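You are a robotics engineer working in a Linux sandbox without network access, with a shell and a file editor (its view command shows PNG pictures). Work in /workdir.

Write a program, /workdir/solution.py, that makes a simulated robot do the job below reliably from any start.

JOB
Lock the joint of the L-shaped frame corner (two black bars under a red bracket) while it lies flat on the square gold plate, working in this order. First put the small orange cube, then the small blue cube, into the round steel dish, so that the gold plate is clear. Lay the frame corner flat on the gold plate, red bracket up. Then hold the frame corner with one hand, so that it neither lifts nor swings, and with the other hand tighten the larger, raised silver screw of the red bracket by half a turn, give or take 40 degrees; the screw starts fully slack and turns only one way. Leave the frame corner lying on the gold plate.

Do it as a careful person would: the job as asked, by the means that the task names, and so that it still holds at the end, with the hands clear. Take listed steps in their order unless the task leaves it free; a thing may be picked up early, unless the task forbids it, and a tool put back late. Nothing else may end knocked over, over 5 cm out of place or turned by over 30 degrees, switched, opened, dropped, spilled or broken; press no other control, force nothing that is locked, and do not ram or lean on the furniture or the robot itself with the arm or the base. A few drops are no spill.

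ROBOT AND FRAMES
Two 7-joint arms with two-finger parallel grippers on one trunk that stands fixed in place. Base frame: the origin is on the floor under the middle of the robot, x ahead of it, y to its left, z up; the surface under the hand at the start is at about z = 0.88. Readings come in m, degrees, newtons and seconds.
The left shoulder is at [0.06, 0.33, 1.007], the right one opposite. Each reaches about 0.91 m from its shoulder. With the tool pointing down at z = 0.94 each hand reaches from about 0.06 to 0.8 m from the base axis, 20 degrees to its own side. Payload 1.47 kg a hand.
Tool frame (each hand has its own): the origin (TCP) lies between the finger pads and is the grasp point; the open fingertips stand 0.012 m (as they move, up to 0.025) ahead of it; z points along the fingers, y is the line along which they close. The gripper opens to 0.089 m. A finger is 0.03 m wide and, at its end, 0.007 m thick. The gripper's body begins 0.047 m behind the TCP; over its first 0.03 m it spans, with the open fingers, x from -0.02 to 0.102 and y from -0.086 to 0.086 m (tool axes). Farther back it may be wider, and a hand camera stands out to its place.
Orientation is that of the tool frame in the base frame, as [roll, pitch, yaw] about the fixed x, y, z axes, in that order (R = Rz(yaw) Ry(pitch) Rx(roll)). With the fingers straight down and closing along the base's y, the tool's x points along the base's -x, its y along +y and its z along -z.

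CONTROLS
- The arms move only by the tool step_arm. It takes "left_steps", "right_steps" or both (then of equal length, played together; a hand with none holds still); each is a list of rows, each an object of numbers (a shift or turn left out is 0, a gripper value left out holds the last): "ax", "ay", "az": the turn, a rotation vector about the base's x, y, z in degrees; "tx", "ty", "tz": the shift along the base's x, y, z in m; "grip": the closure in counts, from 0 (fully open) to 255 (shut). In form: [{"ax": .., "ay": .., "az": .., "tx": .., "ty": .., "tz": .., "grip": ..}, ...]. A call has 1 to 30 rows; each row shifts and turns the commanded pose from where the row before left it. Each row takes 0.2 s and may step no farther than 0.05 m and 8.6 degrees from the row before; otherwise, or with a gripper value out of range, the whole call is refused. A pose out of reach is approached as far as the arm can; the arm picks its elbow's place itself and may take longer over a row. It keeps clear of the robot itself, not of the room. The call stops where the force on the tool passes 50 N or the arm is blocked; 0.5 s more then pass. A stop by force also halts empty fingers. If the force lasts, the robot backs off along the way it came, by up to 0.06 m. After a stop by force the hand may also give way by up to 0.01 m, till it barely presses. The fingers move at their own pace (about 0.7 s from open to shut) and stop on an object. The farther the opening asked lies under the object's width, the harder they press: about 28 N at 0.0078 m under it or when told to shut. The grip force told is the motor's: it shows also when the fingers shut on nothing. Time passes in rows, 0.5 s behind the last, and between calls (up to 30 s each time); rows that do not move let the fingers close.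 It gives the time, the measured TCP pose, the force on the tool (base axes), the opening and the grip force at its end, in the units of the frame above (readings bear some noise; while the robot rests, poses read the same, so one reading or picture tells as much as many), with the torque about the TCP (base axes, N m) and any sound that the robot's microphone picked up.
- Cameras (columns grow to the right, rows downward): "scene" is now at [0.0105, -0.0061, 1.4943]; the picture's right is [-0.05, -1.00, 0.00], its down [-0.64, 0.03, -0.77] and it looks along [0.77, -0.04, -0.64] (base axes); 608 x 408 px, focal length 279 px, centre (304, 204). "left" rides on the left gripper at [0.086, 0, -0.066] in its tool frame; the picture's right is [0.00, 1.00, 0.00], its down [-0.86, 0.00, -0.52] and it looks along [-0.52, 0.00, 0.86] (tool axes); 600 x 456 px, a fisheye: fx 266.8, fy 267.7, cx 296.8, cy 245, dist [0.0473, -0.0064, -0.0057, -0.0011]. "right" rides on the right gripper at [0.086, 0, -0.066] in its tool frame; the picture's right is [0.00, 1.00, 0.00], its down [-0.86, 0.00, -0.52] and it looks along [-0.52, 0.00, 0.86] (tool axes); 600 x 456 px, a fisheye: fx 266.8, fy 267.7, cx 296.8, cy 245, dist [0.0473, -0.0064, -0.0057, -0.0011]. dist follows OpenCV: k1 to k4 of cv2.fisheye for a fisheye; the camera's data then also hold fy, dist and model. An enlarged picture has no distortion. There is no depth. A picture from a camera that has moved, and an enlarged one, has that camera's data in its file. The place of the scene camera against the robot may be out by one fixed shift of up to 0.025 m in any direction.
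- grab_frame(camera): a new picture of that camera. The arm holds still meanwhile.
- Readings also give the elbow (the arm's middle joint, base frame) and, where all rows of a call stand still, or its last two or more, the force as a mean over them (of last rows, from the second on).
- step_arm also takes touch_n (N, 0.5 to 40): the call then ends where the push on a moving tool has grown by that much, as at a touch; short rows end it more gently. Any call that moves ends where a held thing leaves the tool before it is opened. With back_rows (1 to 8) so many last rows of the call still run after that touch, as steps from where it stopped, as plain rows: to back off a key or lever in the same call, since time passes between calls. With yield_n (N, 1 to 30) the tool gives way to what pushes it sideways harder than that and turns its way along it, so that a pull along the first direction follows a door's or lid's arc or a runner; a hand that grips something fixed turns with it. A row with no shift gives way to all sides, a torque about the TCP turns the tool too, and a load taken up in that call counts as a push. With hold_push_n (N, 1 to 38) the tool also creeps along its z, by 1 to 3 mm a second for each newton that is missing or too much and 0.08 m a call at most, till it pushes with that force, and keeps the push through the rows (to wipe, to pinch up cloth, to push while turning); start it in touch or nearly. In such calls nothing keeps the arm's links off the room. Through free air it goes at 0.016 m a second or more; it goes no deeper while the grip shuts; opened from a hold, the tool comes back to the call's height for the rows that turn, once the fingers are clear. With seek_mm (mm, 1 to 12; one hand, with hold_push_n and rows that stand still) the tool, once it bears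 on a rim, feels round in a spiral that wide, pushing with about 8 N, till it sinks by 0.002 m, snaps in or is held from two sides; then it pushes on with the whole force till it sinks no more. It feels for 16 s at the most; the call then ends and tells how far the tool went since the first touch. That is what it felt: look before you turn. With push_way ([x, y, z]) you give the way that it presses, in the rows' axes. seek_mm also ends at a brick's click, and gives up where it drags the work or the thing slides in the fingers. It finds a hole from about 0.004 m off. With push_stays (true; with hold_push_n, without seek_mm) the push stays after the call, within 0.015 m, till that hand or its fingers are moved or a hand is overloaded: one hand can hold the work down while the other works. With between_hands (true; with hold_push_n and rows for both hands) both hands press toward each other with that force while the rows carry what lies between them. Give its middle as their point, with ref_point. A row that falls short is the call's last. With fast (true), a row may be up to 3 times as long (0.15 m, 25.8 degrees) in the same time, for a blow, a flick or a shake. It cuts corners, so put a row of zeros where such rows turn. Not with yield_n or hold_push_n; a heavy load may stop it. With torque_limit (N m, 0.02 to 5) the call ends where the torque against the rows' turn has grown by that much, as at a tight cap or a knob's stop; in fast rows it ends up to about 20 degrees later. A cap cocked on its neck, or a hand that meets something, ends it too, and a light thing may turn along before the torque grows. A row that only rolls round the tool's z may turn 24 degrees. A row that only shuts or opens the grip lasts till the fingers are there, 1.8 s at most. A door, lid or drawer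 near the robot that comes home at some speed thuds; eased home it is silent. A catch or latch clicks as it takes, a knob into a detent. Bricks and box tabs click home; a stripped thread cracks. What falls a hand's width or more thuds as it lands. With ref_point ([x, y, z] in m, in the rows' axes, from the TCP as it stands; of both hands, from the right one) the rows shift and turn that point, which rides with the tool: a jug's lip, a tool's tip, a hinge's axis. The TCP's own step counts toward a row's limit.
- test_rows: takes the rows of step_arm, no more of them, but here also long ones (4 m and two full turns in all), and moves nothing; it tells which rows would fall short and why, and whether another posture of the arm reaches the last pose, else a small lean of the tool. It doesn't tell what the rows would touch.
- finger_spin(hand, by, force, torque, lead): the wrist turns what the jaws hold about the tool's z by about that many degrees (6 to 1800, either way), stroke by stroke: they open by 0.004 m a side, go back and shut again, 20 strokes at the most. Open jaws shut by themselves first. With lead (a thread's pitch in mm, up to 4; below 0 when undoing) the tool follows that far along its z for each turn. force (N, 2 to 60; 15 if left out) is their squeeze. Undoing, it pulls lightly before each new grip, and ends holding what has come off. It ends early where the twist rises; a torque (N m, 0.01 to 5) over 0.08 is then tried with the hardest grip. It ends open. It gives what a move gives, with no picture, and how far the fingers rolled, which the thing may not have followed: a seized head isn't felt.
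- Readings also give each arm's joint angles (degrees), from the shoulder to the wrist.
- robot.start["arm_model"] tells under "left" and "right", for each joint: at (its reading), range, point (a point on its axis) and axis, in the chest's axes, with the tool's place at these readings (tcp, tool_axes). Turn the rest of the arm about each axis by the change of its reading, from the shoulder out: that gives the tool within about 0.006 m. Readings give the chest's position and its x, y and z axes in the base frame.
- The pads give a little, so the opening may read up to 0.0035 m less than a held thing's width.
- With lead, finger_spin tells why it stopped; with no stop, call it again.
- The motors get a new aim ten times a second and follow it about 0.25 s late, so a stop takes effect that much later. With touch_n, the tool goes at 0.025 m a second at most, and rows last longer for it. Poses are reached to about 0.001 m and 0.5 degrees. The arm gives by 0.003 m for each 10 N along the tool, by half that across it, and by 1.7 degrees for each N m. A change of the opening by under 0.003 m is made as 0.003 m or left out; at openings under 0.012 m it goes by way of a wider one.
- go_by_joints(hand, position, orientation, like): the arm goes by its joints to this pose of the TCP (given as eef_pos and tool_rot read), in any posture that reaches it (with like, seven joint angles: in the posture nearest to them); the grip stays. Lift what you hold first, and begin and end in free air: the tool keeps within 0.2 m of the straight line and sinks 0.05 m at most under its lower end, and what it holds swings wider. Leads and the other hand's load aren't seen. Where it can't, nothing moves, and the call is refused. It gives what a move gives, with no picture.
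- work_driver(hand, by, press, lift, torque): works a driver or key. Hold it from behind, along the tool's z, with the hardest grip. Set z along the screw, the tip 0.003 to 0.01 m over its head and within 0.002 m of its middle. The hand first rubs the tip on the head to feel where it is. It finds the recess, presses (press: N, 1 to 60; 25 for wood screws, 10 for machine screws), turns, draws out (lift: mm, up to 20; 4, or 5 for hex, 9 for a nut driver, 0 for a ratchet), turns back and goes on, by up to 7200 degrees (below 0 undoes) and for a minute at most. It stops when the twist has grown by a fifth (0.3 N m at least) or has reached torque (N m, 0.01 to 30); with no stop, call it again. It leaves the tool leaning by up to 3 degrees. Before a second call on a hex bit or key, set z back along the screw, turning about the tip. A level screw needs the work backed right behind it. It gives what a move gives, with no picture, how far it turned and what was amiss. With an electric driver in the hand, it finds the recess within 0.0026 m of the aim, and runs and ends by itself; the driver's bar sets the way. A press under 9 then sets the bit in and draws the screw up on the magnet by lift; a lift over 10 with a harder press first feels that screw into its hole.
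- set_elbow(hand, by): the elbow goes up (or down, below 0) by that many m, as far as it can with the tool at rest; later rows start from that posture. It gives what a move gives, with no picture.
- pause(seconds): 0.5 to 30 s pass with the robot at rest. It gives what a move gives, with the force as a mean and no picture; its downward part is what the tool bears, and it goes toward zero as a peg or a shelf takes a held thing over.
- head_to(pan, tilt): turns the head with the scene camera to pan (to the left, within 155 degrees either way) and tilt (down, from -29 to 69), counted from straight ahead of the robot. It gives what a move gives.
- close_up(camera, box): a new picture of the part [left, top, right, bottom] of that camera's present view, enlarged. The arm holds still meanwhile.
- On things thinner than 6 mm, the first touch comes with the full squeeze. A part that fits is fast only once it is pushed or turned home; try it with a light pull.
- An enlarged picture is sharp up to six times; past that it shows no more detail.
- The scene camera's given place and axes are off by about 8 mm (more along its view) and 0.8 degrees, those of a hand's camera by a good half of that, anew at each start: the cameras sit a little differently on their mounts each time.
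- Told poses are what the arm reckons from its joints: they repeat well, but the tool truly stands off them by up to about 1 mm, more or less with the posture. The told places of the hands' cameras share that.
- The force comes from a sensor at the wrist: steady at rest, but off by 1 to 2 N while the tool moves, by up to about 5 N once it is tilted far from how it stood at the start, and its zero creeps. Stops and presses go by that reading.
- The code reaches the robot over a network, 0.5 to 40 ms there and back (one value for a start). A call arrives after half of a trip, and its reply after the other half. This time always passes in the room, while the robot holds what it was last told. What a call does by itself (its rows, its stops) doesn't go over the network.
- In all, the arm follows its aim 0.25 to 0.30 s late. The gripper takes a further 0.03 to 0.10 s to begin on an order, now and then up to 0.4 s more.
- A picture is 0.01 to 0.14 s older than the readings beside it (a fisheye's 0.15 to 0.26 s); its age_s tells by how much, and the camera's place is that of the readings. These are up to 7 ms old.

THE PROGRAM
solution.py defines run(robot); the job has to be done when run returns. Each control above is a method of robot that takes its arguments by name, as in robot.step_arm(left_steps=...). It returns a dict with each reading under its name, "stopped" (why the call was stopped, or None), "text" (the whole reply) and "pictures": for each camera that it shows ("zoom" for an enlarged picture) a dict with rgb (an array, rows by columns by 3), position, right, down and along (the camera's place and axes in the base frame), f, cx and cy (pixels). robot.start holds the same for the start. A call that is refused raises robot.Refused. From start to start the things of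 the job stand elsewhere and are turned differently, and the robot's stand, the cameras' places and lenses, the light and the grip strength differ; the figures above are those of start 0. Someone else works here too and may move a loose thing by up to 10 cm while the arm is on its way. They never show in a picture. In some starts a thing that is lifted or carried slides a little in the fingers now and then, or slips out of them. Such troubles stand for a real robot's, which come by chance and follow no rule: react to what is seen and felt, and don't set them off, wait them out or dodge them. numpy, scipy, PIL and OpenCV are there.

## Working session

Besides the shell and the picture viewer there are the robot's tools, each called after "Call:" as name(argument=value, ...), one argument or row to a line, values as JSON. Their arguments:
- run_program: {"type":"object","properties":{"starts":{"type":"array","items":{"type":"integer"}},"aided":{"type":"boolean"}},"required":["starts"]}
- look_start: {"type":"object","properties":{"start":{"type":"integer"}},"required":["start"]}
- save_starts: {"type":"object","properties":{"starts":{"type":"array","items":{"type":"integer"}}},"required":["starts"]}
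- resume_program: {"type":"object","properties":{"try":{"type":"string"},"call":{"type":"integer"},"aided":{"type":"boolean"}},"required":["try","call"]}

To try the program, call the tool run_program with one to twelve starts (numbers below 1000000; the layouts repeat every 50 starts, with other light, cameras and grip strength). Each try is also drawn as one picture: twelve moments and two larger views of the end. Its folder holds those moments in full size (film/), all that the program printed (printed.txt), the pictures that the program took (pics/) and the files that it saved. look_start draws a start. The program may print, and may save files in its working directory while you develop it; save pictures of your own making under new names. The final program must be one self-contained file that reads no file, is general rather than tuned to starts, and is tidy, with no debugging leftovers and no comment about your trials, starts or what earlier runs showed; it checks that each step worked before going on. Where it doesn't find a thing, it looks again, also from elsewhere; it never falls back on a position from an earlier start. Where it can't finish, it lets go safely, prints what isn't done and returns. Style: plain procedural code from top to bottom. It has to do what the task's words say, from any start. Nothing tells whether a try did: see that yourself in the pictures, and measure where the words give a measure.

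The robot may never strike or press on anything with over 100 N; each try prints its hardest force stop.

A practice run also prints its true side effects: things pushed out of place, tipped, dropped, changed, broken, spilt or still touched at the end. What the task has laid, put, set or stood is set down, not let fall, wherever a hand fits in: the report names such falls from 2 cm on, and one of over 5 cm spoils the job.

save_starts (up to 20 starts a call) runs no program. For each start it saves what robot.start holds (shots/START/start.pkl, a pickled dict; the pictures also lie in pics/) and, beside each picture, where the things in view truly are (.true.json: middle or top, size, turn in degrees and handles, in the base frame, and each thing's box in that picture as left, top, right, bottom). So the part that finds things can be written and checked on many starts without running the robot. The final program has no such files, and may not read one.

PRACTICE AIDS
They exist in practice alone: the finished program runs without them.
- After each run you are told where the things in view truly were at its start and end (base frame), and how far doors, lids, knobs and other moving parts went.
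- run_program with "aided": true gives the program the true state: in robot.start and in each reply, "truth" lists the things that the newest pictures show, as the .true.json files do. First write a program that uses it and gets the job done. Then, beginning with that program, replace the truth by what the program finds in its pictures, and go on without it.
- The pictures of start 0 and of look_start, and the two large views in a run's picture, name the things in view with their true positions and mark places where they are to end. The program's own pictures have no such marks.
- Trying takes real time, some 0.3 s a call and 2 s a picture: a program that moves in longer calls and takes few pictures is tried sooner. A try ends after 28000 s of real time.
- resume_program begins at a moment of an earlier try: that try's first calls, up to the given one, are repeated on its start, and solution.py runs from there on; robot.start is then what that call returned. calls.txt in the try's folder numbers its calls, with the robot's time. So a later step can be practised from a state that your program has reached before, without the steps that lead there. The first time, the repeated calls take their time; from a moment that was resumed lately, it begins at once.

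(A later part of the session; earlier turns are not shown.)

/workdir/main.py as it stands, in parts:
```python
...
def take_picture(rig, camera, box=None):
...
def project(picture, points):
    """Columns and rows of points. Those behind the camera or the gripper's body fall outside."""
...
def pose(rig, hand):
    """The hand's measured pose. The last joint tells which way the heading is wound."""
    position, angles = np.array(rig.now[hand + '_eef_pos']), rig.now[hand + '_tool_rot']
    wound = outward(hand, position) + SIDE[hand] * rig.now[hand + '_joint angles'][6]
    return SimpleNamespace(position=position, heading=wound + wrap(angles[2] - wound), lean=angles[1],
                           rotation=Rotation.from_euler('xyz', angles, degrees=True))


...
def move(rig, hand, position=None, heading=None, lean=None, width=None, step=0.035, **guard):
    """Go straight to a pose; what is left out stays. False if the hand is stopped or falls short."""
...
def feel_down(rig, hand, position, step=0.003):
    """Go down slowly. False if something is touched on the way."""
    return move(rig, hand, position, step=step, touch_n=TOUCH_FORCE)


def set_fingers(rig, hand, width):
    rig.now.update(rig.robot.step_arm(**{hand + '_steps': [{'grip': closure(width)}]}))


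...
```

View /tmp/l.png

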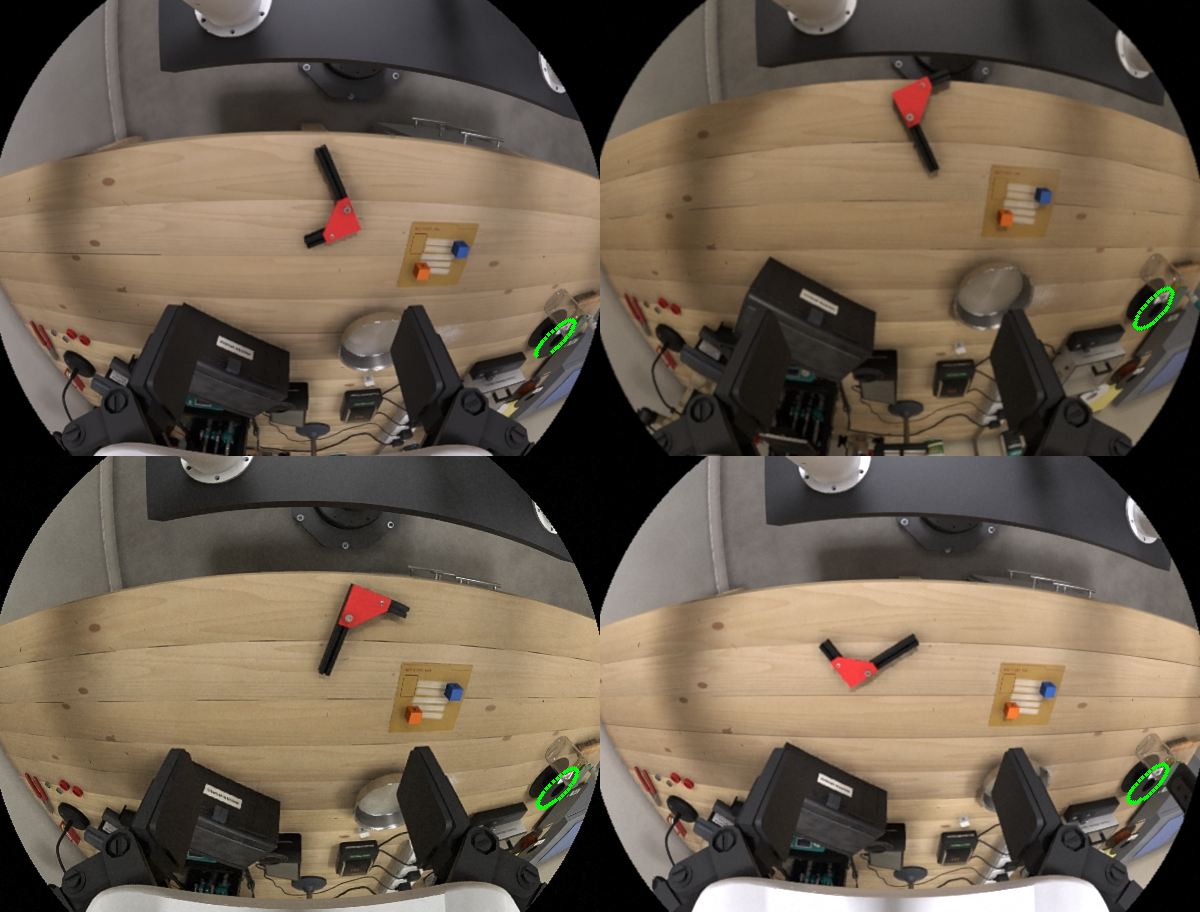

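Call:
run_program(
  starts=[0,2,7],
  aided=true,
)

```text
start 0: the program ran to its end; ended at 318 s after 205 calls; force stops 0; side effects: none; picture: runs/011_start0/film.png
truly, at the start (base frame, m): orange test cube middle [0.47, 0.02, 0.891], turned -90.0 degrees; steel parts dish middle [0.653, -0.011, 0.901], turned 167.0 degrees; blue test cube middle [0.43, 0.08, 0.891], turned -90.0 degrees; frame corner middle [0.441, -0.29, 0.889], turned 124.0 degrees; gold build plate top [0.45, 0.05, 0.881], turned -90.0 degrees; gold build plate middle [0.45, 0.05, 0.881], turned -90.0 degrees; spares case latch middle [0.606, -0.28, 0.965], slid to 0.0 (shut 0.0, open 0.026); spares case lid middle [0.666, -0.323, 0.977], turned to -0.0 degrees (shut 0.0, open 96.0); spares case middle [0.664, -0.321, 0.924], turned -125.0 degrees
truly, at the end (base frame, m): orange test cube middle [0.674, -0.023, 0.904], turned -120.0 degrees; steel parts dish middle [0.653, -0.011, 0.901], turned 167.0 degrees; blue test cube middle [0.633, 0.001, 0.904], turned -120.0 degrees; frame corner middle [0.452, 0.049, 0.891], turned -179.0 degrees; gold build plate top [0.45, 0.05, 0.881], turned -90.0 degrees; frame corner screw middle [0.474, 0.081, 0.903], turned to 181.1 degrees (shut 0.0, open 1440.0); spares case latch middle [0.606, -0.28, 0.965], slid to 0.0 (shut 0.0, open 0.026); glass wash jar middle [0.59, 0.47, 0.925], turned -90.0 degrees; spares case lid middle [0.666, -0.323, 0.977], turned to -0.0 degrees (shut 0.0, open 96.0)
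truly, parts that move: spares case latch slides from 0 (shut) to 26 (open) mm: 0 at the start, 0 to 0 on the way, 0 at the end; spares case lid turns from 0 (shut) to 96 (open) degrees: -0 at the start, -0 to -0 on the way, -0 at the end; filament dryer dial turns from 0 (shut) to 180 (open) degrees: 0 at the start, 0 to 0 on the way, 0 at the end; frame corner screw turns from 0 (shut) to 1440 (open) degrees: 0 at the start, 0 to 181.1 on the way, 181.1 at the end; printer door turns from 0 (shut) to 100 (open) degrees: 57.1 at the start, 57.1 to 57.1 on the way, 57.1 at the end
0.0148 [0.3, -0.4, -0.2] [-0.01, -0.01, -0.09]
155 fingers [0.4743, 0.0801, 0.9254] 0.018 0.1 F [-0.5, 0.5, 0.1] holder 0.0148 [0.0, 0.5, -0.2] [-0.05, 0.0, -0.06]
  157_zoom screw OK  m 0.64 q 1.66 d 0.21 [ 0.4746  0.0803 -0.1407] err [ 0.6 -0.7] true 59.9 turned 17.0
159 fingers [0.4745, 0.0804, 0.9259] 0.0084 27.6 F [-1.2, 1.5, -0.1] holder 0.0148 [0.2, -0.2, -0.3] [-0.06, -0.07, -0.1]
161 fingers [0.4745, 0.0799, 0.9261] 0.0176 0.0 F [-0.5, 0.7, 0.1] holder 0.0148 [-0.1, 0.4, -0.1] [-0.06, -0.05, -0.07]
  163_zoom screw OK  m 0.68 q 1.70 d 0.21 [ 0.4745  0.0801 43.3986] err [ 0.5 -0.9] true 77.9 turned 60.4
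165 fingers [0.4742, 0.0802, 0.9257] 0.0084 28.4 F [-0.8, 0.8, 0.1] holder 0.0148 [0.0, 0.4, -0.3] [-0.1, -0.07, -0.08]
167 fingers [0.4743, 0.0797, 0.9257] 0.018 0.0 F [-0.5, 0.6, 0.0] holder 0.0148 [0.1, 0.4, -0.3] [-0.06, -0.05, -0.08]
  169_zoom screw OK  m 0.42 q 1.57 d 0.21 [0.4745 0.08   0.0784] err [ 0.5 -1. ] true 120.0 turned 76.8
171 fingers [0.474, 0.0801, 0.9259] 0.0084 28.3 F [-0.7, 0.9, 0.1] holder 0.0148 [-0.1, 0.3, -0.5] [-0.1, -0.11, -0.08]
173 fingers [0.4745, 0.08, 0.9262] 0.0176 0.0 F [-0.6, 0.5, 0.0] holder 0.0148 [-0.2, 0.4, -0.5] [-0.05, -0.09, -0.07]
  175_zoom screw OK  m 0.62 q 1.51 d 0.18 [ 0.4745  0.0799 43.2181] err [ 0.5 -1.1] true 139.1 turned 120.1
177 fingers [0.4743, 0.0802, 0.926] 0.0084 28.0 F [-1.0, 1.2, 0.0] holder 0.0148 [-0.2, 0.1, -0.6] [-0.05, -0.13, -0.11]
179 fingers [0.4745, 0.0796, 0.9252] 0.018 0.2 F [-0.7, 0.7, -0.1] holder 0.0148 [-0.3, 0.9, -0.5] [-0.06, 0.0, -0.05]
  181_zoom screw OK  m 0.67 q 1.65 d 0.20 [ 0.4741  0.0802 58.3361] err [ 0.1 -0.8] true 181.1 turned 137.0
  189_left gold plate OK  m 0.45 c 0.65 [0.4513 0.0499] 90.9 err [ 1.3 -0.1] yaw 0.9
  192_left frame corner OK  m 0.65 c 0.92 [0.4534 0.0483] 181.5 err [ 1.4 -0.7] yaw 0.5
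  195_left steel dish OK  m 0.83 c 0.89 [ 0.6541 -0.0115] 1.4 err [ 1.1 -0.5] yaw 0.0
  198_left orange cube OK  m 0.84 c 0.99 [ 0.6753 -0.0235] 59.9 err [ 1.3 -0.5] yaw -0.1
  201_left steel dish OK  m 0.83 c 0.87 [ 0.6545 -0.0116] 8.2 err [ 1.5 -0.6] yaw 0.0
  204_left blue cube OK  m 0.79 c 0.98 [0.6349 0.0011] 59.9 err [1.9 0.1] yaw -0.1
Done: the screw is tightened by 182 degrees.
204 lower right [] -> 1.120747795583498 [0.2811, -0.4009, 1.1488] h -0 l 0 w 0.0888 0.1 F [-0.5, 1.0, 0.0] T [-0.15, -0.08, -0.01] elb 1.23
204 lower left [] -> 1.0031889549346533 [0.569, 0.0392, 1.0348] h -30 l -20 w 0.0888 0.1 F [0.0, 0.5, -0.1] T [-0.07, -0.01, -0.02] elb 1.29

start 2: the program ran to its end; ended at 339 s after 220 calls; force stops 0; side effects: none; picture: runs/011_start2/film.png
truly, at the start (base frame, m): orange test cube middle [0.42, -0.03, 0.891], turned -90.0 degrees; steel parts dish middle [0.569, -0.026, 0.901], turned -100.0 degrees; blue test cube middle [0.38, 0.03, 0.891], turned -90.0 degrees; frame corner middle [0.28, -0.145, 0.889], turned 26.0 degrees; gold build plate top [0.4, 0.0, 0.881], turned -90.0 degrees; frame corner screw middle [0.274, -0.183, 0.902], turned to -0.0 degrees (shut 0.0, open 1440.0); spares case latch middle [0.556, -0.33, 0.965], slid to 0.0 (shut 0.0, open 0.026); gold build plate middle [0.4, 0.0, 0.881], turned -90.0 degrees; spares case lid middle [0.616, -0.373, 0.977], turned to -0.0 degrees (shut 0.0, open 96.0); spares case middle [0.614, -0.371, 0.924], turned -125.0 degrees
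truly, at the end (base frame, m): orange test cube middle [0.592, -0.012, 0.904], turned -149.0 degrees; steel parts dish middle [0.569, -0.026, 0.901], turned -100.0 degrees; blue test cube middle [0.55, -0.038, 0.904], turned -149.0 degrees; frame corner middle [0.403, -0.002, 0.891], turned 180.0 degrees; gold build plate top [0.4, 0.0, 0.881], turned -90.0 degrees; frame corner screw middle [0.425, 0.029, 0.903], turned to 179.4 degrees (shut 0.0, open 1440.0); spares case latch middle [0.556, -0.33, 0.965], slid to 0.0 (shut 0.0, open 0.026); glass wash jar middle [0.54, 0.42, 0.925], turned -90.0 degrees; spares case lid middle [0.616, -0.373, 0.977], turned to -0.0 degrees (shut 0.0, open 96.0); spares case middle [0.614, -0.371, 0.924], turned -125.0 degrees; wire brush middle [0.54, 0.64, 0.9], turned -87.0 degrees
truly, parts that move: frame corner screw turns from 0 (shut) to 1440 (open) degrees: -0 at the start, -0 to 179.4 on the way, 179.4 at the end; spares case latch slides from 0 (shut) to 26 (open) mm: 0 at the start, 0 to 0 on the way, 0 at the end; spares case lid turns from 0 (shut) to 96 (open) degrees: -0 at the start, -0 to -0 on the way, -0 at the end; filament dryer dial turns from 0 (shut) to 180 (open) degrees: 0 at the start, 0 to 0 on the way, 0 at the end
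5] holder 0.0151 [-0.1, -0.3, -0.3] [0.07, 0.02, 0.02]
169 fingers [0.4244, 0.0289, 0.9273] 0.0179 0.1 F [0.1, -0.1, 0.0] holder 0.0151 [0.0, -0.2, -0.3] [0.06, 0.03, 0.03]
  171_zoom screw OK  m 0.60 q 1.54 d 0.22 [0.4248 0.0288 1.7458] err [-0.2 -0.2] true 58.9 turned 17.1
173 fingers [0.425, 0.0288, 0.9267] 0.0083 27.8 F [-0.1, -0.2, 0.1] holder 0.0151 [0.0, -0.3, -0.4] [0.05, 0.01, 0.0]
175 fingers [0.4253, 0.0288, 0.9269] 0.0177 0.0 F [0.1, 0.1, -0.1] holder 0.0148 [0.0, -0.3, -0.3] [0.03, 0.02, 0.01]
  177_zoom screw OK  m 0.58 q 1.65 d 0.23 [ 0.4251  0.0291 43.0101] err [0.1 0.1] true 77.1 turned 58.0
179 fingers [0.4256, 0.0291, 0.9265] 0.0083 27.6 F [-0.5, -0.3, -0.3] holder 0.0148 [0.0, 0.0, -0.3] [0.02, 0.04, 0.01]
181 fingers [0.4258, 0.0289, 0.9266] 0.0179 0.0 F [-0.2, 0.1, 0.1] holder 0.0148 [0.0, -0.2, -0.3] [0.04, 0.02, 0.02]
  183_zoom screw OK  m 0.64 q 1.60 d 0.21 [ 0.4251  0.029  62.3854] err [ 0.1 -0. ] true 117.7 turned 76.7
185 fingers [0.4251, 0.0288, 0.9275] 0.0083 28.1 F [-0.2, 0.4, 0.6] holder 0.0148 [0.1, -0.4, -0.4] [0.03, 0.03, -0.01]
187 fingers [0.4249, 0.0287, 0.9275] 0.0185 0.0 F [-0.1, 0.2, 0.3] holder 0.0148 [0.1, -0.1, -0.5] [0.03, -0.02, 0.03]
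  189_zoom screw OK  m 0.56 q 1.64 d 0.23 [  0.4254   0.0291 -16.4763] err [0.4 0.1] true 136.4 turned 117.3
191 fingers [0.426, 0.0292, 0.9267] 0.0083 28.0 F [0.0, 0.3, 0.1] holder 0.0148 [-0.2, -0.3, -0.3] [0.03, -0.02, -0.01]
193 fingers [0.4261, 0.0294, 0.9267] 0.0179 0.1 F [-0.2, -0.4, 0.6] holder 0.0148 [-0.1, -0.2, -0.3] [0.02, -0.01, 0.0]
  195_zoom screw OK  m 0.65 q 1.60 d 0.21 [ 0.4251  0.029  60.5819] err [ 0.1 -0. ] true 179.4 turned 136.2
  203_left gold plate OK  m 0.48 c 0.71 [ 0.3999 -0.0003] 90.5 err [-0.1 -0.3] yaw 0.5
  206_left frame corner OK  m 0.65 c 0.93 [ 0.4037 -0.0026] 179.6 err [ 0.7 -0.6] yaw -0.4
  210_right steel dish OK  m 0.86 c 0.94 [ 0.5698 -0.0258] 7.8 err [0.8 0.2] yaw 0.0
  213_right orange cube OK  m 0.82 c 0.94 [ 0.5936 -0.0118] 31.4 err [1.6 0.2] yaw 0.4
  216_right steel dish OK  m 0.86 c 0.93 [ 0.5697 -0.0259] 14.8 err [0.7 0.1] yaw 0.0
  219_right blue cube OK  m 0.81 c 0.94 [ 0.5519 -0.0375] 31.5 err [1.9 0.5] yaw 0.5
Done: the screw is tightened by 179 degrees.
219 lower right [] -> 1.0260738589132226 [0.5242, -0.0541, 1.0541] h 31 l 0 w 0.0884 0.0 F [-0.1, 0.1, 0.2] T [-0.02, -0.01, 0.01] elb 1.27
220 lower left [] -> 1.121647795583498 [0.2801, 0.3992, 1.1497] h -0 l 0 w 0.0889 0.1 F [-0.2, 0.2, -0.3] T [-0.04, -0.05, 0.0] elb 1.22

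start 7: the program ran to its end; ended at 1059 s after 761 calls; force stops 0; side effects: none; picture: runs/011_start7/film.png
truly, at the start (base frame, m): orange test cube middle [0.52, 0.02, 0.891], turned -90.0 degrees; steel parts dish middle [0.723, 0.02, 0.901], turned -174.0 degrees; blue test cube middle [0.48, 0.08, 0.891], turned -90.0 degrees; frame corner middle [0.527, -0.114, 0.889], turned 24.0 degrees; gold build plate top [0.5, 0.05, 0.881], turned -90.0 degrees; gold build plate middle [0.5, 0.05, 0.881], turned -90.0 degrees; spares case latch middle [0.656, -0.28, 0.965], slid to 0.0 (shut 0.0, open 0.026); spares case lid middle [0.716, -0.323, 0.977], turned to -0.0 degrees (shut 0.0, open 96.0)
truly, at the end (base frame, m): orange test cube middle [0.746, 0.009, 0.904], turned -25.0 degrees; steel parts dish middle [0.723, 0.02, 0.901], turned -174.0 degrees; blue test cube middle [0.699, 0.03, 0.904], turned -115.0 degrees; frame corner middle [0.499, 0.049, 0.891], turned -178.0 degrees; gold build plate top [0.501, 0.05, 0.881], turned -90.0 degrees; frame corner screw middle [0.519, 0.081, 0.903], turned to 90.5 degrees (shut 0.0, open 1440.0); glass wash jar middle [0.64, 0.47, 0.925], turned -90.0 degrees; spares case latch middle [0.656, -0.28, 0.965], slid to 0.0 (shut 0.0, open 0.026)
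truly, parts that move: spares case latch slides from 0 (shut) to 26 (open) mm: 0 at the start, 0 to 0 on the way, 0 at the end; spares case lid turns from 0 (shut) to 96 (open) degrees: -0 at the start, -0 to -0 on the way, -0 at the end; frame corner screw turns from 0 (shut) to 1440 (open) degrees: 0 at the start, 0 to 90.5 on the way, 90.5 at the end; filament dryer dial turns from 0 (shut) to 180 (open) degrees: 0 at the start, 0 to 0 on the way, 0 at the end; printer door turns from 0 (shut) to 100 (open) degrees: 57.1 at the start, 57.1 to 57.1 on the way, 57.1 at the end
, -1.5, 0.2] [0.23, 0.08, 0.15]
717 fingers [0.5207, 0.0809, 0.927] 0.0175 0.0 F [-0.4, -0.1, -0.1] holder 0.0148 [0.3, -1.6, 0.4] [0.23, 0.1, 0.14]
  719_zoom screw OK  m 0.63 q 1.52 d 0.20 [ 0.5191  0.0816 32.5316] err [0.1 0.6] true 89.5 turned 92.1
721 fingers [0.5192, 0.0812, 0.9271] 0.0086 27.7 F [0.3, -0.5, -0.4] holder 0.0148 [-0.3, -1.0, 0.2] [0.2, 0.09, 0.15]
723 fingers [0.5186, 0.0813, 0.9273] 0.0175 0.0 F [-0.2, -0.1, -0.4] holder 0.0148 [0.1, -1.4, 0.6] [0.18, 0.09, 0.12]
  725_zoom screw OK  m 0.59 q 1.48 d 0.20 [ 0.519   0.0817 31.8722] err [0.  0.7] true 89.5 turned 92.4
727 fingers [0.5191, 0.0816, 0.9271] 0.0086 27.3 F [0.4, -0.9, -0.3] holder 0.0148 [-0.3, -0.4, 0.3] [0.18, 0.1, 0.18]
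729 fingers [0.5184, 0.0817, 0.9273] 0.0175 0.0 F [-0.2, 0.2, -0.4] holder 0.0148 [0.3, -1.6, 0.2] [0.21, 0.1, 0.14]
  731_zoom screw OK  m 0.59 q 1.48 d 0.21 [ 0.5189  0.0816 32.0933] err [-0.1  0.6] true 89.6 turned 93.0
733 fingers [0.5197, 0.0816, 0.9268] 0.0086 27.8 F [0.0, -0.3, -0.5] holder 0.0148 [-0.1, -1.1, 0.3] [0.21, 0.08, 0.15]
735 fingers [0.5195, 0.0817, 0.9272] 0.0183 0.0 F [-0.1, 0.2, -0.4] holder 0.0148 [0.2, -1.5, 0.6] [0.2, 0.12, 0.12]
  737_zoom screw OK  m 0.64 q 1.54 d 0.20 [ 0.5191  0.0815 31.6393] err [0.1 0.5] true 90.2 turned 92.8
739 fingers [0.5193, 0.0819, 0.9273] 0.0086 27.8 F [0.2, -0.9, -0.4] holder 0.0148 [0.0, -0.7, 0.7] [0.17, 0.09, 0.2]
741 fingers [0.5186, 0.082, 0.9274] 0.0183 0.0 F [-0.1, 0.2, -0.3] holder 0.0148 [0.2, -1.7, 0.4] [0.22, 0.1, 0.14]
  743_zoom screw OK  m 0.61 q 1.52 d 0.22 [ 0.5191  0.0813 31.6537] err [0.1 0.3] true 90.3 turned 93.2
745 fingers [0.5195, 0.0815, 0.927] 0.0086 27.7 F [0.1, -0.1, -0.5] holder 0.0148 [0.0, -1.4, 0.3] [0.23, 0.1, 0.17]
747 fingers [0.5197, 0.0813, 0.9272] 0.0183 0.0 F [0.0, 0.2, 0.0] holder 0.0148 [0.2, -1.8, 0.2] [0.23, 0.09, 0.17]
  749_zoom screw OK  m 0.62 q 1.54 d 0.20 [ 0.519   0.0816 31.8847] err [-0.   0.6] true 90.5 turned 93.2
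  757_left gold plate OK  m 0.43 c 0.64 [0.5015 0.0503] 0.3 err [0.5 0.3] yaw 0.3
  760_left frame corner OK  m 0.65 c 0.93 [0.4975 0.0492] 182.9 err [-1.5  0.2] yaw 0.9
Stopped: the screw has turned by 93 degrees only. Not done: tighten the screw; check the result
760 lower right [] -> 1.1211000000000002 [0.2797, -0.401, 1.1491] h -0 l 0 w 0.0889 0.1 F [-0.2, 0.1, -0.4] T [-0.01, -0.05, -0.01] elb 1.25
760 lower left [] -> 1.012847795583498 [0.5068, 0.0805, 1.0409] h -29 l 0 w 0.0889 0.0 F [0.3, -0.4, -0.3] T [0.07, 0.02, -0.01] elb 1.29
```

```bash
cd /workdir; grep -n -E "screw|fingers|take_hold|!!|mount" runs/011_start7/printed.txt | cut -c1-200 | head -64; echo; grep -E "screw OK|fingers" runs/011_start0/printed.txt | cut -c1-200 | head -12
```

```text
11:  mount [-3.3 -1.  -1.3  2.8  2.1 -2. ] [0.5188 0.0202] miss 0.16
17:  mount [ 2.3 -3.6 -0.4 -1.  -0.2 -6.6] [0.5199 0.0202] miss 0.23
21:49 take_hold left ['orange cube'] -> True [0.5191, 0.0326, 0.9122] h -90 l -30 w 0.0199 27.9 F [-0.4, -0.1, 0.1] T [0.03, -0.06, 0.05] elb 1.28
30:75 take_hold left ['blue cube'] -> True [0.468, 0.0805, 0.9133] h 0 l -30 w 0.0199 27.7 F [-0.3, -1.3, 0.2] T [0.17, -0.01, 0.13] elb 1.30
39:102 take_hold right ['frame corner'] -> True [0.5456, -0.1396, 0.9127] h 24 l -15 w 0.0152 27.5 F [-0.6, -0.1, -0.2] T [0.03, -0.05, 0.0] elb 1.29
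44:124 take_hold left ['frame corner'] -> True [0.4405, 0.0808, 0.913] h -180 l 35 w 0.0152 28.0 F [-0.1, -1.4, 0.7] T [0.16, 0.05, 0.13] elb 1.30
45:  131_zoom screw OK  m 0.73 q 1.69 d 0.19 [ 0.5205  0.0807 60.462 ] err [-1.5  0.7] true 0.0 turned 0.0
46:  134_zoom screw OK  m 0.42 q 1.57 d 0.20 [ 0.5209  0.0792 -0.1891] err [-1.1 -0.8] true 0.0 turned 0.0
47:  137_zoom screw OK  m 0.79 q 1.65 d 0.20 [ 0.5202  0.0798 60.258 ] err [-1.8 -0.2] true 0.0 turned 0.0
48:  mount [ 1.9 -4.4 -0.3 -1.5 -0.  -6.7] [0.5215 0.0802] miss 0.10
49:  142_zoom screw OK  m 0.88 q 1.78 d 0.23 [ 0.5209  0.0801 60.69  ] err [-0.1  0.1] true 0.0 turned 0.0
50:144 fingers [0.521, 0.0801, 0.9268] 0.0086 27.5 F [0.3, -0.6, -0.5] holder 0.0152 [-0.4, -0.8, 0.4] [0.15, 0.09, 0.15]
51:146 fingers [0.5212, 0.0805, 0.9272] 0.0183 0.0 F [0.0, -0.3, -0.4] holder 0.0152 [-0.3, -1.4, 0.4] [0.18, 0.11, 0.14]
52:  148_zoom screw OK  m 0.60 q 1.62 d 0.25 [  0.5211   0.0805 -16.1338] err [0.1 0.5] true 15.8 turned 0.0
53:150 fingers [0.5213, 0.0803, 0.9272] 0.0086 28.4 F [0.1, -0.3, -0.5] holder 0.0152 [-0.6, -1.3, 0.6] [0.23, 0.13, 0.18]
54:152 fingers [0.5209, 0.0806, 0.9272] 0.0183 0.1 F [0.2, 0.0, -0.5] holder 0.0152 [-0.5, -1.4, 0.4] [0.18, 0.08, 0.15]
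55:  154_zoom screw OK  m 0.59 q 1.64 d 0.24 [  0.5216   0.0804 -16.7923] err [0.6 0.4] true 17.2 turned 16.8
56:156 fingers [0.5215, 0.0807, 0.9276] 0.0086 28.3 F [-0.3, -0.3, 1.6] holder 0.0148 [-0.4, -1.1, 0.4] [0.21, 0.04, 0.21]
57:158 fingers [0.5213, 0.0803, 0.9273] 0.0175 0.0 F [-0.2, -0.3, -0.3] holder 0.0148 [-0.4, -1.3, 0.3] [0.17, 0.08, 0.15]
58:  160_zoom screw OK  m 0.56 q 1.62 d 0.23 [ 0.521   0.0804 43.0649] err [0.  0.4] true 17.3 turned 17.5
59:162 fingers [0.5209, 0.0806, 0.9268] 0.0086 28.1 F [0.2, -1.1, 0.1] holder 0.0148 [-0.8, -0.5, 0.2] [0.2, 0.08, 0.23]
60:164 fingers [0.5208, 0.0803, 0.9273] 0.0175 0.1 F [-0.2, -0.3, -0.5] holder 0.0148 [-0.3, -1.6, 0.1] [0.21, 0.08, 0.16]
61:  166_zoom screw OK  m 0.57 q 1.58 d 0.23 [ 0.5211  0.0808 41.958 ] err [0.1 0.8] true 17.8 turned 17.6
62:168 fingers [0.521, 0.081, 0.9266] 0.0086 28.0 F [0.8, -1.9, -0.3] holder 0.0148 [-1.3, 0.1, 0.3] [0.16, 0.03, 0.24]
63:170 fingers [0.5206, 0.0812, 0.9272] 0.0175 0.1 F [-0.2, -0.1, -0.3] holder 0.0148 [-0.5, -1.4, 0.1] [0.18, 0.06, 0.13]
64:  172_zoom screw OK  m 0.57 q 1.62 d 0.24 [ 0.521   0.0808 42.0532] err [0.  0.8] true 18.1 turned 18.7
65:174 fingers [0.5205, 0.0806, 0.927] 0.0086 27.5 F [0.7, -1.2, -0.3] holder 0.0148 [-0.6, -0.3, 0.5] [0.16, 0.1, 0.2]
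66:176 fingers [0.5202, 0.0813, 0.9272] 0.0175 0.2 F [-0.3, -0.3, -0.5] holder 0.0148 [-0.2, -1.5, 0.2] [0.2, 0.11, 0.15]
67:  178_zoom screw OK  m 0.58 q 1.63 d 0.24 [ 0.5211  0.0806 41.9579] err [ 0.1 -0.4] true 18.2 turned 18.6
68:180 fingers [0.521, 0.0805, 0.9266] 0.0086 27.9 F [0.1, -0.9, -0.2] holder 0.0148 [-0.4, -1.0, 0.3] [0.21, 0.1, 0.17]
69:182 fingers [0.5214, 0.0804, 0.9273] 0.0175 0.1 F [-0.2, -0.4, -0.2] holder 0.0148 [-0.2, -1.3, 0.4] [0.17, 0.13, 0.13]
70:  184_zoom screw OK  m 0.55 q 1.65 d 0.22 [ 0.5213  0.0807 41.872 ] err [ 0.3 -0.3] true 18.6 turned 18.7
71:186 fingers [0.5216, 0.0809, 0.9272] 0.0086 27.8 F [0.1, -0.6, -0.4] holder 0.0148 [-0.4, -1.1, 0.4] [0.21, 0.13, 0.17]
72:188 fingers [0.5211, 0.0807, 0.9273] 0.0175 0.1 F [-0.2, -0.2, -0.4] holder 0.0148 [-0.4, -1.3, 0.5] [0.16, 0.1, 0.12]
73:  190_zoom screw OK  m 0.56 q 1.61 d 0.23 [ 0.5211  0.0804 41.9023] err [ 0.1 -0.6] true 18.6 turned 18.8
74:192 fingers [0.5213, 0.0807, 0.9268] 0.0086 27.9 F [-0.2, -0.8, -0.3] holder 0.0148 [-0.2, -0.7, 0.4] [0.13, 0.08, 0.11]
75:194 fingers [0.5214, 0.0805, 0.9273] 0.0175 0.0 F [-0.4, -0.3, -0.4] holder 0.0148 [-0.3, -1.2, 0.5] [0.17, 0.11, 0.13]
76:  196_zoom screw OK  m 0.56 q 1.62 d 0.22 [ 0.5212  0.0805 41.2661] err [ 0.2 -0.5] true 18.9 turned 18.8
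77:198 fingers [0.5213, 0.0808, 0.9273] 0.0086 28.0 F [0.1, -0.6, -0.5] holder 0.0148 [-0.8, -0.7, 0.4] [0.14, 0.08, 0.14]
78:200 fingers [0.5214, 0.0807, 0.9274] 0.0175 0.1 F [-0.3, 0.0, -0.5] holder 0.0148 [-0.5, -1.1, 0.3] [0.16, 0.08, 0.11]
79:  202_zoom screw OK  m 0.56 q 1.63 d 0.23 [ 0.521   0.0809 41.8802] err [ 0.  -0.1] true 18.9 turned 19.4
80:204 fingers [0.5208, 0.0801, 0.9272] 0.0086 27.4 F [-0.4, -0.3, -0.3] holder 0.0148 [-0.4, -1.0, 0.4] [0.14, 0.05, 0.12]
81:206 fingers [0.5209, 0.0802, 0.927] 0.0175 0.1 F [-0.2, -0.5, -0.6] holder 0.0148 [-0.4, -1.3, 0.4] [0.18, 0.08, 0.14]
82:  208_zoom screw OK  m 0.54 q 1.35 d 0.20 [ 0.5208  0.0807 41.7553] err [-0.2 -0.3] true 19.0 turned 18.8
83:210 fingers [0.5209, 0.0805, 0.9265] 0.0086 27.6 F [-0.1, -1.1, 0.0] holder 0.0148 [-0.5, -0.4, 0.3] [0.23, 0.1, 0.2]
84:212 fingers [0.5205, 0.0807, 0.9272] 0.0175 0.0 F [-0.1, -0.1, -0.4] holder 0.0148 [-0.2, -1.5, 0.2] [0.21, 0.1, 0.16]
85:  214_zoom screw OK  m 0.55 q 1.35 d 0.17 [ 0.5211  0.0807 42.0303] err [ 0.1 -0.3] true 19.1 turned 18.9
89:231 take_hold left ['frame corner'] -> True [0.4403, 0.0805, 0.9131] h -180 l 35 w 0.0152 28.1 F [0.0, -0.9, 0.7] T [0.16, 0.05, 0.13] elb 1.30
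90:  238_zoom screw OK  m 0.63 q 1.63 d 0.19 [ 0.5211  0.0801 41.1131] err [0.1 0.1] true 19.1 turned 18.7
91:  241_zoom screw OK  m 0.41 q 1.52 d 0.20 [  0.5212   0.0805 -18.1378] err [0.2 0.5] true 19.1 turned 18.7
92:  244_zoom screw OK  m 0.41 q 1.53 d 0.19 [  0.5212   0.0801 -17.9269] err [0.2 0.1] true 19.1 turned 18.7
93:  mount [ 1.8 -4.2 -0.3 -1.4  0.  -6.7] [0.5209 0.0803] miss 0.09
94:  249_zoom screw OK  m 0.60 q 1.69 d 0.20 [ 0.5206  0.0807 41.9287] err [-0.4  0.7] true 19.1 turned 18.7
95:251 fingers [0.5213, 0.0809, 0.9266] 0.0086 27.7 F [0.6, -1.5, -0.5] holder 0.0148 [-0.5, -0.4, 0.5] [0.2, 0.12, 0.23]
96:253 fingers [0.5212, 0.0811, 0.9272] 0.0175 0.0 F [0.0, -0.4, -0.3] holder 0.0148 [-0.3, -1.5, 0.5] [0.19, 0.08, 0.15]
97:  255_zoom screw OK  m 0.59 q 1.66 d 0.23 [  0.5203   0.0811 -18.3455] err [-0.7  0.1] true 19.3 turned 18.7
98:257 fingers [0.5208, 0.0806, 0.9271] 0.0086 27.6 F [0.0, -1.3, -0.4] holder 0.0148 [-0.3, -0.6, 0.2] [0.17, 0.08, 0.19]
99:259 fingers [0.5205, 0.081, 0.9269] 0.0175 0.1 F [-0.1, -0.4, -0.1] holder 0.0148 [-0.2, -1.5, 0.1] [0.19, 0.09, 0.15]
100:  261_zoom screw OK  m 0.58 q 1.37 d 0.18 [ 0.5204  0.0811 41.7524] err [-0.6  0.1] true 19.4 turned 18.9
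101:263 fingers [0.5205, 0.0808, 0.9267] 0.0086 27.9 F [0.7, -1.5, -0.4] holder 0.0148 [-0.8, -0.4, 0.0] [0.15, 0.06, 0.18]
102:265 fingers [0.5208, 0.0808, 0.927] 0.0175 0.1 F [-0.1, -0.4, -0.4] holder 0.0148 [-0.1, -1.3, 0.3] [0.17, 0.1, 0.12]
103:  267_zoom screw OK  m 0.56 q 1.63 d 0.22 [ 0.5203  0.0813 41.8633] err [-0.7  0.3] true 19.6 turned 18.8
104:269 fingers [0.5203, 0.0814, 0.9266] 0.0086 28.2 F [0.9, -2.5, -0.2] holder 0.0148 [-1.1, 0.4, 0.3] [0.23, 0.09, 0.3]
105:271 fingers [0.5195, 0.0816, 0.9272] 0.0175 0.1 F [0.0, -0.5, -0.4] holder 0.0148 [-0.2, -1.4, 0.6] [0.2, 0.12, 0.15]

  134_zoom screw OK  m 0.97 q 1.80 d 0.17 [0.4738 0.0804 0.6897] err [-0.2 -0.6] true 0.0 turned 0.0
  137_zoom screw OK  m 0.57 q 1.65 d 0.21 [ 0.4739  0.0792 60.3579] err [-0.1 -1.8] true 0.0 turned 0.0
  140_zoom screw OK  m 1.06 q 1.87 d 0.17 [0.4736 0.0799 0.4708] err [-0.4 -1.1] true 0.0 turned 0.0
  145_zoom screw OK  m 1.18 q 1.88 d 0.18 [ 0.4742  0.08   60.21  ] err [ 0.2 -1. ] true 0.0 turned 0.0
147 fingers [0.4739, 0.0802, 0.926] 0.0084 27.8 F [-0.8, 0.7, 0.0] holder 0.0148 [0.4, 0.1, 0.1] [0.03, 0.04, -0.05]
149 fingers [0.4747, 0.08, 0.9263] 0.0176 0.0 F [-0.4, 0.8, 0.0] holder 0.0148 [-0.3, 0.3, -0.1] [-0.02, -0.02, -0.04]
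  151_zoom screw OK  m 0.68 q 1.71 d 0.22 [  0.4745   0.0802 -16.7604] err [ 0.5 -0.8] true 18.2 turned 0.0
153 fingers [0.4743, 0.0804, 0.9254] 0.0084 28.2 F [-1.0, 1.4, 0.1] holder 0.0148 [0.3, -0.4, -0.2] [-0.01, -0.01, -0.09]
155 fingers [0.4743, 0.0801, 0.9254] 0.018 0.1 F [-0.5, 0.5, 0.1] holder 0.0148 [0.0, 0.5, -0.2] [-0.05, 0.0, -0.06]
  157_zoom screw OK  m 0.64 q 1.66 d 0.21 [ 0.4746  0.0803 -0.1407] err [ 0.6 -0.7] true 59.9 turned 17.0
159 fingers [0.4745, 0.0804, 0.9259] 0.0084 27.6 F [-1.2, 1.5, -0.1] holder 0.0148 [0.2, -0.2, -0.3] [-0.06, -0.07, -0.1]
161 fingers [0.4745, 0.0799, 0.9261] 0.0176 0.0 F [-0.5, 0.7, 0.1] holder 0.0148 [-0.1, 0.4, -0.1] [-0.06, -0.05, -0.07]
```

```bash
cd /workdir; cat > exp3.py <<'EOF'

def run(robot):
    rig = SimpleNamespace(robot=robot, now=dict(robot.start), at={}, mount={}, turned=0)
    rig.now.update(robot.pause(seconds=0.5))
    def ang():
        r=robot.grab_frame(camera='right')
        return [t['now'] for t in r['truth'] if t['name']=='frame corner screw'][0]
    def p(t):
        n=rig.now; print(t,'h %.1f'%pose(rig,'right').heading,'screw',ang(),'z',n['right_eef_pos'][2],'w',n['right_gripper_width'],n['right_grasp_force'],'T',n['right_torque'][2],'F',n['right_wrist_force'])
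    p('start')
    for h0,dz in ((22.5,0),(45,0),(22.5,-0.0015)):
        move(rig,'right',pose(rig,'right').position+(0,0,dz),heading=h0); set_fingers(rig,'right',0); p('grip')
        for h in np.arange(h0-9,-h0-1,-9):
            move(rig,'right',heading=h); p('  turn')
        set_fingers(rig,'right',0.018); p('open')
EOF
cat main.py exp3.py > solution.py
```

```text
(no output)
```

Call:
resume_program(
  try="011_start7",
  call=148,
  aided=true,
)

```text
start 7: the program ran to its end; ended at 283 s after 57 calls; force stops 0; side effects: frame corner is still touched; picture: runs/012_start7/film.png
truly, at the start (base frame, m): orange test cube middle [0.52, 0.02, 0.891], turned -90.0 degrees; steel parts dish middle [0.723, 0.02, 0.901], turned -174.0 degrees; blue test cube middle [0.48, 0.08, 0.891], turned -90.0 degrees; frame corner middle [0.527, -0.114, 0.889], turned 24.0 degrees; gold build plate top [0.5, 0.05, 0.881], turned -90.0 degrees; gold build plate middle [0.5, 0.05, 0.881], turned -90.0 degrees; spares case latch middle [0.656, -0.28, 0.965], slid to 0.0 (shut 0.0, open 0.026); spares case lid middle [0.716, -0.323, 0.977], turned to -0.0 degrees (shut 0.0, open 96.0)
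truly, at the end (base frame, m): orange test cube middle [0.746, 0.009, 0.904], turned -25.0 degrees; steel parts dish middle [0.723, 0.02, 0.901], turned -174.0 degrees; blue test cube middle [0.699, 0.03, 0.904], turned -115.0 degrees; frame corner middle [0.5, 0.049, 0.891], turned -180.0 degrees; gold build plate top [0.5, 0.05, 0.881], turned -90.0 degrees; frame corner screw middle [0.521, 0.081, 0.903], turned to 51.0 degrees (shut 0.0, open 1440.0); gold build plate middle [0.5, 0.05, 0.881], turned -90.0 degrees; spares case latch middle [0.656, -0.28, 0.965], slid to 0.0 (shut 0.0, open 0.026); filament dryer cord middle [0.909, 0.141, 0.891]; glass wash jar middle [0.64, 0.47, 0.925], turned -90.0 degrees; filament dryer dial middle [0.854, 0.33, 0.923], turned to 0.0 degrees (shut 0.0, open 180.0); spares case middle [0.714, -0.321, 0.924], turned -125.0 degrees
truly, parts that move: spares case latch slides from 0 (shut) to 26 (open) mm: 0 at the start, 0 to 0 on the way, 0 at the end; spares case lid turns from 0 (shut) to 96 (open) degrees: -0 at the start, -0 to -0 on the way, -0 at the end; filament dryer dial turns from 0 (shut) to 180 (open) degrees: 0 at the start, 0 to 0 on the way, 0 at the end; printer door turns from 0 (shut) to 100 (open) degrees: 57.1 at the start, 57.1 to 57.1 on the way, 57.1 at the end; frame corner screw turns from 0 (shut) to 1440 (open) degrees: 15.8 at the start, 15.8 to 51 on the way, 51 at the end
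start h -22.3 screw 15.8 z 0.9271 w 0.0183 0.2 T -0.01 F [0.1, -0.3, -0.4]
grip h 22.4 screw 15.8 z 0.9273 w 0.0086 27.9 T 0.01 F [0.0, -0.4, -0.6]
  turn h 13.7 screw 15.8 z 0.9271 w 0.0086 27.7 T 0.03 F [-0.1, -0.6, -0.3]
  turn h 4.3 screw 15.8 z 0.9272 w 0.0086 27.9 T 0.02 F [1.5, 0.0, -0.4]
  turn h -4.5 screw 15.9 z 0.9273 w 0.0086 27.5 T 0.02 F [0.3, -0.3, -0.4]
  turn h -13.6 screw 15.9 z 0.9274 w 0.0086 27.7 T 0.03 F [0.2, -0.5, -0.4]
  turn h -22.2 screw 17.0 z 0.9272 w 0.0086 28.0 T 0.05 F [0.3, -0.2, -0.3]
open h -22.2 screw 17.0 z 0.9272 w 0.0183 0.1 T -0.01 F [-0.2, -0.3, -0.4]
grip h 45.0 screw 17.0 z 0.9266 w 0.0086 27.8 T 0.02 F [0.5, -0.7, 0.0]
  turn h 35.7 screw 18.3 z 0.9269 w 0.0086 27.7 T 0.05 F [1.5, -0.3, -0.5]
  turn h 27.2 screw 24.2 z 0.9269 w 0.0086 28.4 T 0.05 F [0.6, -0.6, 0.0]
  turn h 17.8 screw 24.5 z 0.927 w 0.0086 27.7 T 0.03 F [1.1, -0.7, 0.0]
  turn h 9.3 screw 24.5 z 0.927 w 0.0086 27.3 T 0.06 F [0.2, -1.3, -0.3]
  turn h -0.1 screw 24.6 z 0.9271 w 0.0086 28.3 T 0.01 F [-0.1, -0.7, -0.1]
  turn h -8.9 screw 24.6 z 0.9273 w 0.0086 27.7 T 0.02 F [0.1, -0.4, -0.4]
  turn h -18.2 screw 24.6 z 0.9274 w 0.0086 27.6 T 0.01 F [0.0, -0.1, -0.5]
  turn h -26.9 screw 24.6 z 0.9274 w 0.0086 27.6 T 0.02 F [0.1, 0.1, -0.4]
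  turn h -36.3 screw 31.0 z 0.9274 w 0.0086 28.1 T 0.06 F [0.0, -0.4, -0.2]
  turn h -44.6 screw 39.2 z 0.9274 w 0.0086 28.3 T 0.06 F [0.0, 0.1, -0.5]
open h -44.6 screw 39.2 z 0.9274 w 0.0183 0.0 T 0.01 F [0.0, 0.1, -0.6]
grip h 22.3 screw 39.2 z 0.9261 w 0.0086 27.4 T 0.02 F [-0.3, -1.1, -0.4]
  turn h 13.7 screw 40.6 z 0.9263 w 0.0086 27.4 T 0.04 F [-0.3, -0.8, -0.2]
  turn h 4.5 screw 47.8 z 0.9264 w 0.0086 27.8 T 0.05 F [0.2, -1.4, -0.3]
  turn h -4.6 screw 50.9 z 0.9265 w 0.0086 28.2 T 0.03 F [-0.1, -0.7, -0.6]
  turn h -13.5 screw 51.0 z 0.9266 w 0.0086 27.6 T 0.04 F [-0.2, -0.7, 0.0]
  turn h -22.8 screw 51.0 z 0.9266 w 0.0086 28.6 T 0.03 F [-0.2, -0.6, 1.3]
open h -22.8 screw 51.0 z 0.9261 w 0.0175 0.0 T -0.01 F [0.0, -0.5, 0.4]
```

```bash
cd /workdir; cat > exp3.py <<'EOF'

def run(robot):
    rig = SimpleNamespace(robot=robot, now=dict(robot.start), at={}, mount={}, turned=0)
    rig.now.update(robot.pause(seconds=0.5))
    def ang():
        r=robot.grab_frame(camera='right')
        return [t['now'] for t in r['truth'] if t['name']=='frame corner screw'][0]
    def p(t):
        n=rig.now; print(t,n['time_s'],'h %.1f'%pose(rig,'right').heading,'screw',ang(),'z',n['right_eef_pos'],'w',n['right_gripper_width'],n['right_grasp_force'],'T',n['right_torque'][2],'F',n['right_wrist_force'])
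    p('start')
    for kw in (dict(by=45,force=60,torque=0.3),dict(by=45,force=60,torque=0.3),dict(by=45,force=15),dict(by=45,force=30,torque=0.3)):
        move(rig,'right',heading=22.5)
        r=robot.finger_spin(hand='right',**kw); rig.now.update(r); p(kw); print('   ',[l for l in r['text'].split('\n') if not l.startswith(('left_','right_','chest','head','time'))])
EOF
cat main.py exp3.py > solution.py
```

```text
(no output)
```

Call:
resume_program(
  try="011_start7",
  call=148,
  aided=true,
)

```text
start 7: the program ran to its end; ended at 283 s after 14 calls; force stops 0; side effects: frame corner is still touched; picture: runs/013_start7/film.png
truly, at the start (base frame, m): orange test cube middle [0.52, 0.02, 0.891], turned -90.0 degrees; steel parts dish middle [0.723, 0.02, 0.901], turned -174.0 degrees; blue test cube middle [0.48, 0.08, 0.891], turned -90.0 degrees; frame corner middle [0.527, -0.114, 0.889], turned 24.0 degrees; gold build plate top [0.5, 0.05, 0.881], turned -90.0 degrees; gold build plate middle [0.5, 0.05, 0.881], turned -90.0 degrees; spares case latch middle [0.656, -0.28, 0.965], slid to 0.0 (shut 0.0, open 0.026); spares case lid middle [0.716, -0.323, 0.977], turned to -0.0 degrees (shut 0.0, open 96.0)
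truly, at the end (base frame, m): orange test cube middle [0.746, 0.009, 0.904], turned -25.0 degrees; steel parts dish middle [0.723, 0.02, 0.901], turned -174.0 degrees; blue test cube middle [0.699, 0.03, 0.904], turned -115.0 degrees; frame corner middle [0.499, 0.049, 0.891], turned -180.0 degrees; gold build plate top [0.5, 0.05, 0.881], turned -90.0 degrees; frame corner screw middle [0.521, 0.08, 0.904], turned to 17.6 degrees (shut 0.0, open 1440.0); gold build plate middle [0.5, 0.05, 0.881], turned -90.0 degrees; spares case latch middle [0.656, -0.28, 0.965], slid to 0.0 (shut 0.0, open 0.026); filament dryer cord middle [0.909, 0.141, 0.891]; glass wash jar middle [0.64, 0.47, 0.925], turned -90.0 degrees; filament dryer dial middle [0.854, 0.33, 0.923], turned to 0.0 degrees (shut 0.0, open 180.0); spares case middle [0.714, -0.321, 0.924], turned -125.0 degrees
truly, parts that move: spares case latch slides from 0 (shut) to 26 (open) mm: 0 at the start, 0 to 0 on the way, 0 at the end; spares case lid turns from 0 (shut) to 96 (open) degrees: -0 at the start, -0 to -0 on the way, -0 at the end; frame corner screw turns from 0 (shut) to 1440 (open) degrees: 15.8 at the start, 15.8 to 17.6 on the way, 17.6 at the end; filament dryer dial turns from 0 (shut) to 180 (open) degrees: 0 at the start, 0 to 0 on the way, 0 at the end
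start 251.8 h -22.3 screw 15.8 z [0.5212, 0.0804, 0.9273] w 0.0183 0.1 T -0.01 F [0.1, -0.3, -0.4]
{'by': 45, 'force': 60, 'torque': 0.3} 259.5 h -22.6 screw 17.0 z [0.5211, 0.0803, 0.9274] w 0.0152 0.1 T 0.0 F [-0.1, -0.2, -0.3]
    ['fingers rolled: 45.0', 'strokes: 1']
{'by': 45, 'force': 60, 'torque': 0.3} 267.1 h -22.5 screw 17.4 z [0.5209, 0.0805, 0.9274] w 0.0152 0.1 T 0.0 F [-0.2, -0.2, -0.4]
    ['fingers rolled: 45.0', 'strokes: 1']
{'by': 45, 'force': 15} 274.8 h -22.3 screw 17.5 z [0.5205, 0.0806, 0.9267] w 0.0148 0.0 T 0.01 F [0.0, -0.2, -0.4]
    ['fingers rolled: 45.0', 'strokes: 1']
{'by': 45, 'force': 30, 'torque': 0.3} 282.8 h -22.6 screw 17.6 z [0.521, 0.0803, 0.9275] w 0.0148 0.1 T 0.0 F [-0.3, -0.3, -0.3]
    ['fingers rolled: 45.0', 'strokes: 1']
```

```bash
cd /workdir; cat > exp3.py <<'EOF'

def run(robot):
    rig = SimpleNamespace(robot=robot, now=dict(robot.start), at={}, mount={}, turned=0)
    rig.now.update(robot.pause(seconds=0.5))
    def ang():
        r=robot.grab_frame(camera='right')
        return [t['now'] for t in r['truth'] if t['name']=='frame corner screw'][0]
    def p(t,a=True):
        rig.now.update(robot.pause(seconds=1))
        n=rig.now; print(t,'h %.1f'%pose(rig,'right').heading,'screw',ang() if a else '',n['right_eef_pos'],'w',n['right_gripper_width'],n['right_grasp_force'],'T',n['right_torque'],'F',n['right_wrist_force'],'L',n['left_wrist_force'])
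    c=pose(rig,'right').position
    L=take_picture(rig,'left'); u,v=project(L,np.array([c[0],c[1],0.905])); box=[int(u-30),int(v-30),int(u+30),int(v+30)]
    move(rig,'right',heading=0); take_picture(rig,'left',box); p('open')
    set_fingers(rig,'right',0); take_picture(rig,'left',box); p('grip')
    for k in range(4):
        move(rig,'right',pose(rig,'right').position+(0.002,0,0)); p('slide',False)
    set_fingers(rig,'right',0.018); move(rig,'right',c,22.5); p('open')
    feel_down(rig,'right',c-(0,0,0.008),0.001); p('touch',False)
    move(rig,'right',pose(rig,'right').position-(0,0,0.0015)); p('press',False)
    set_fingers(rig,'right',0); take_picture(rig,'left',box); p('grip')
    for h in (7.5,-7.5,-22.5):
        move(rig,'right',heading=h); p('turn')
EOF
cat main.py exp3.py > solution.py
```

```text
(no output)
```

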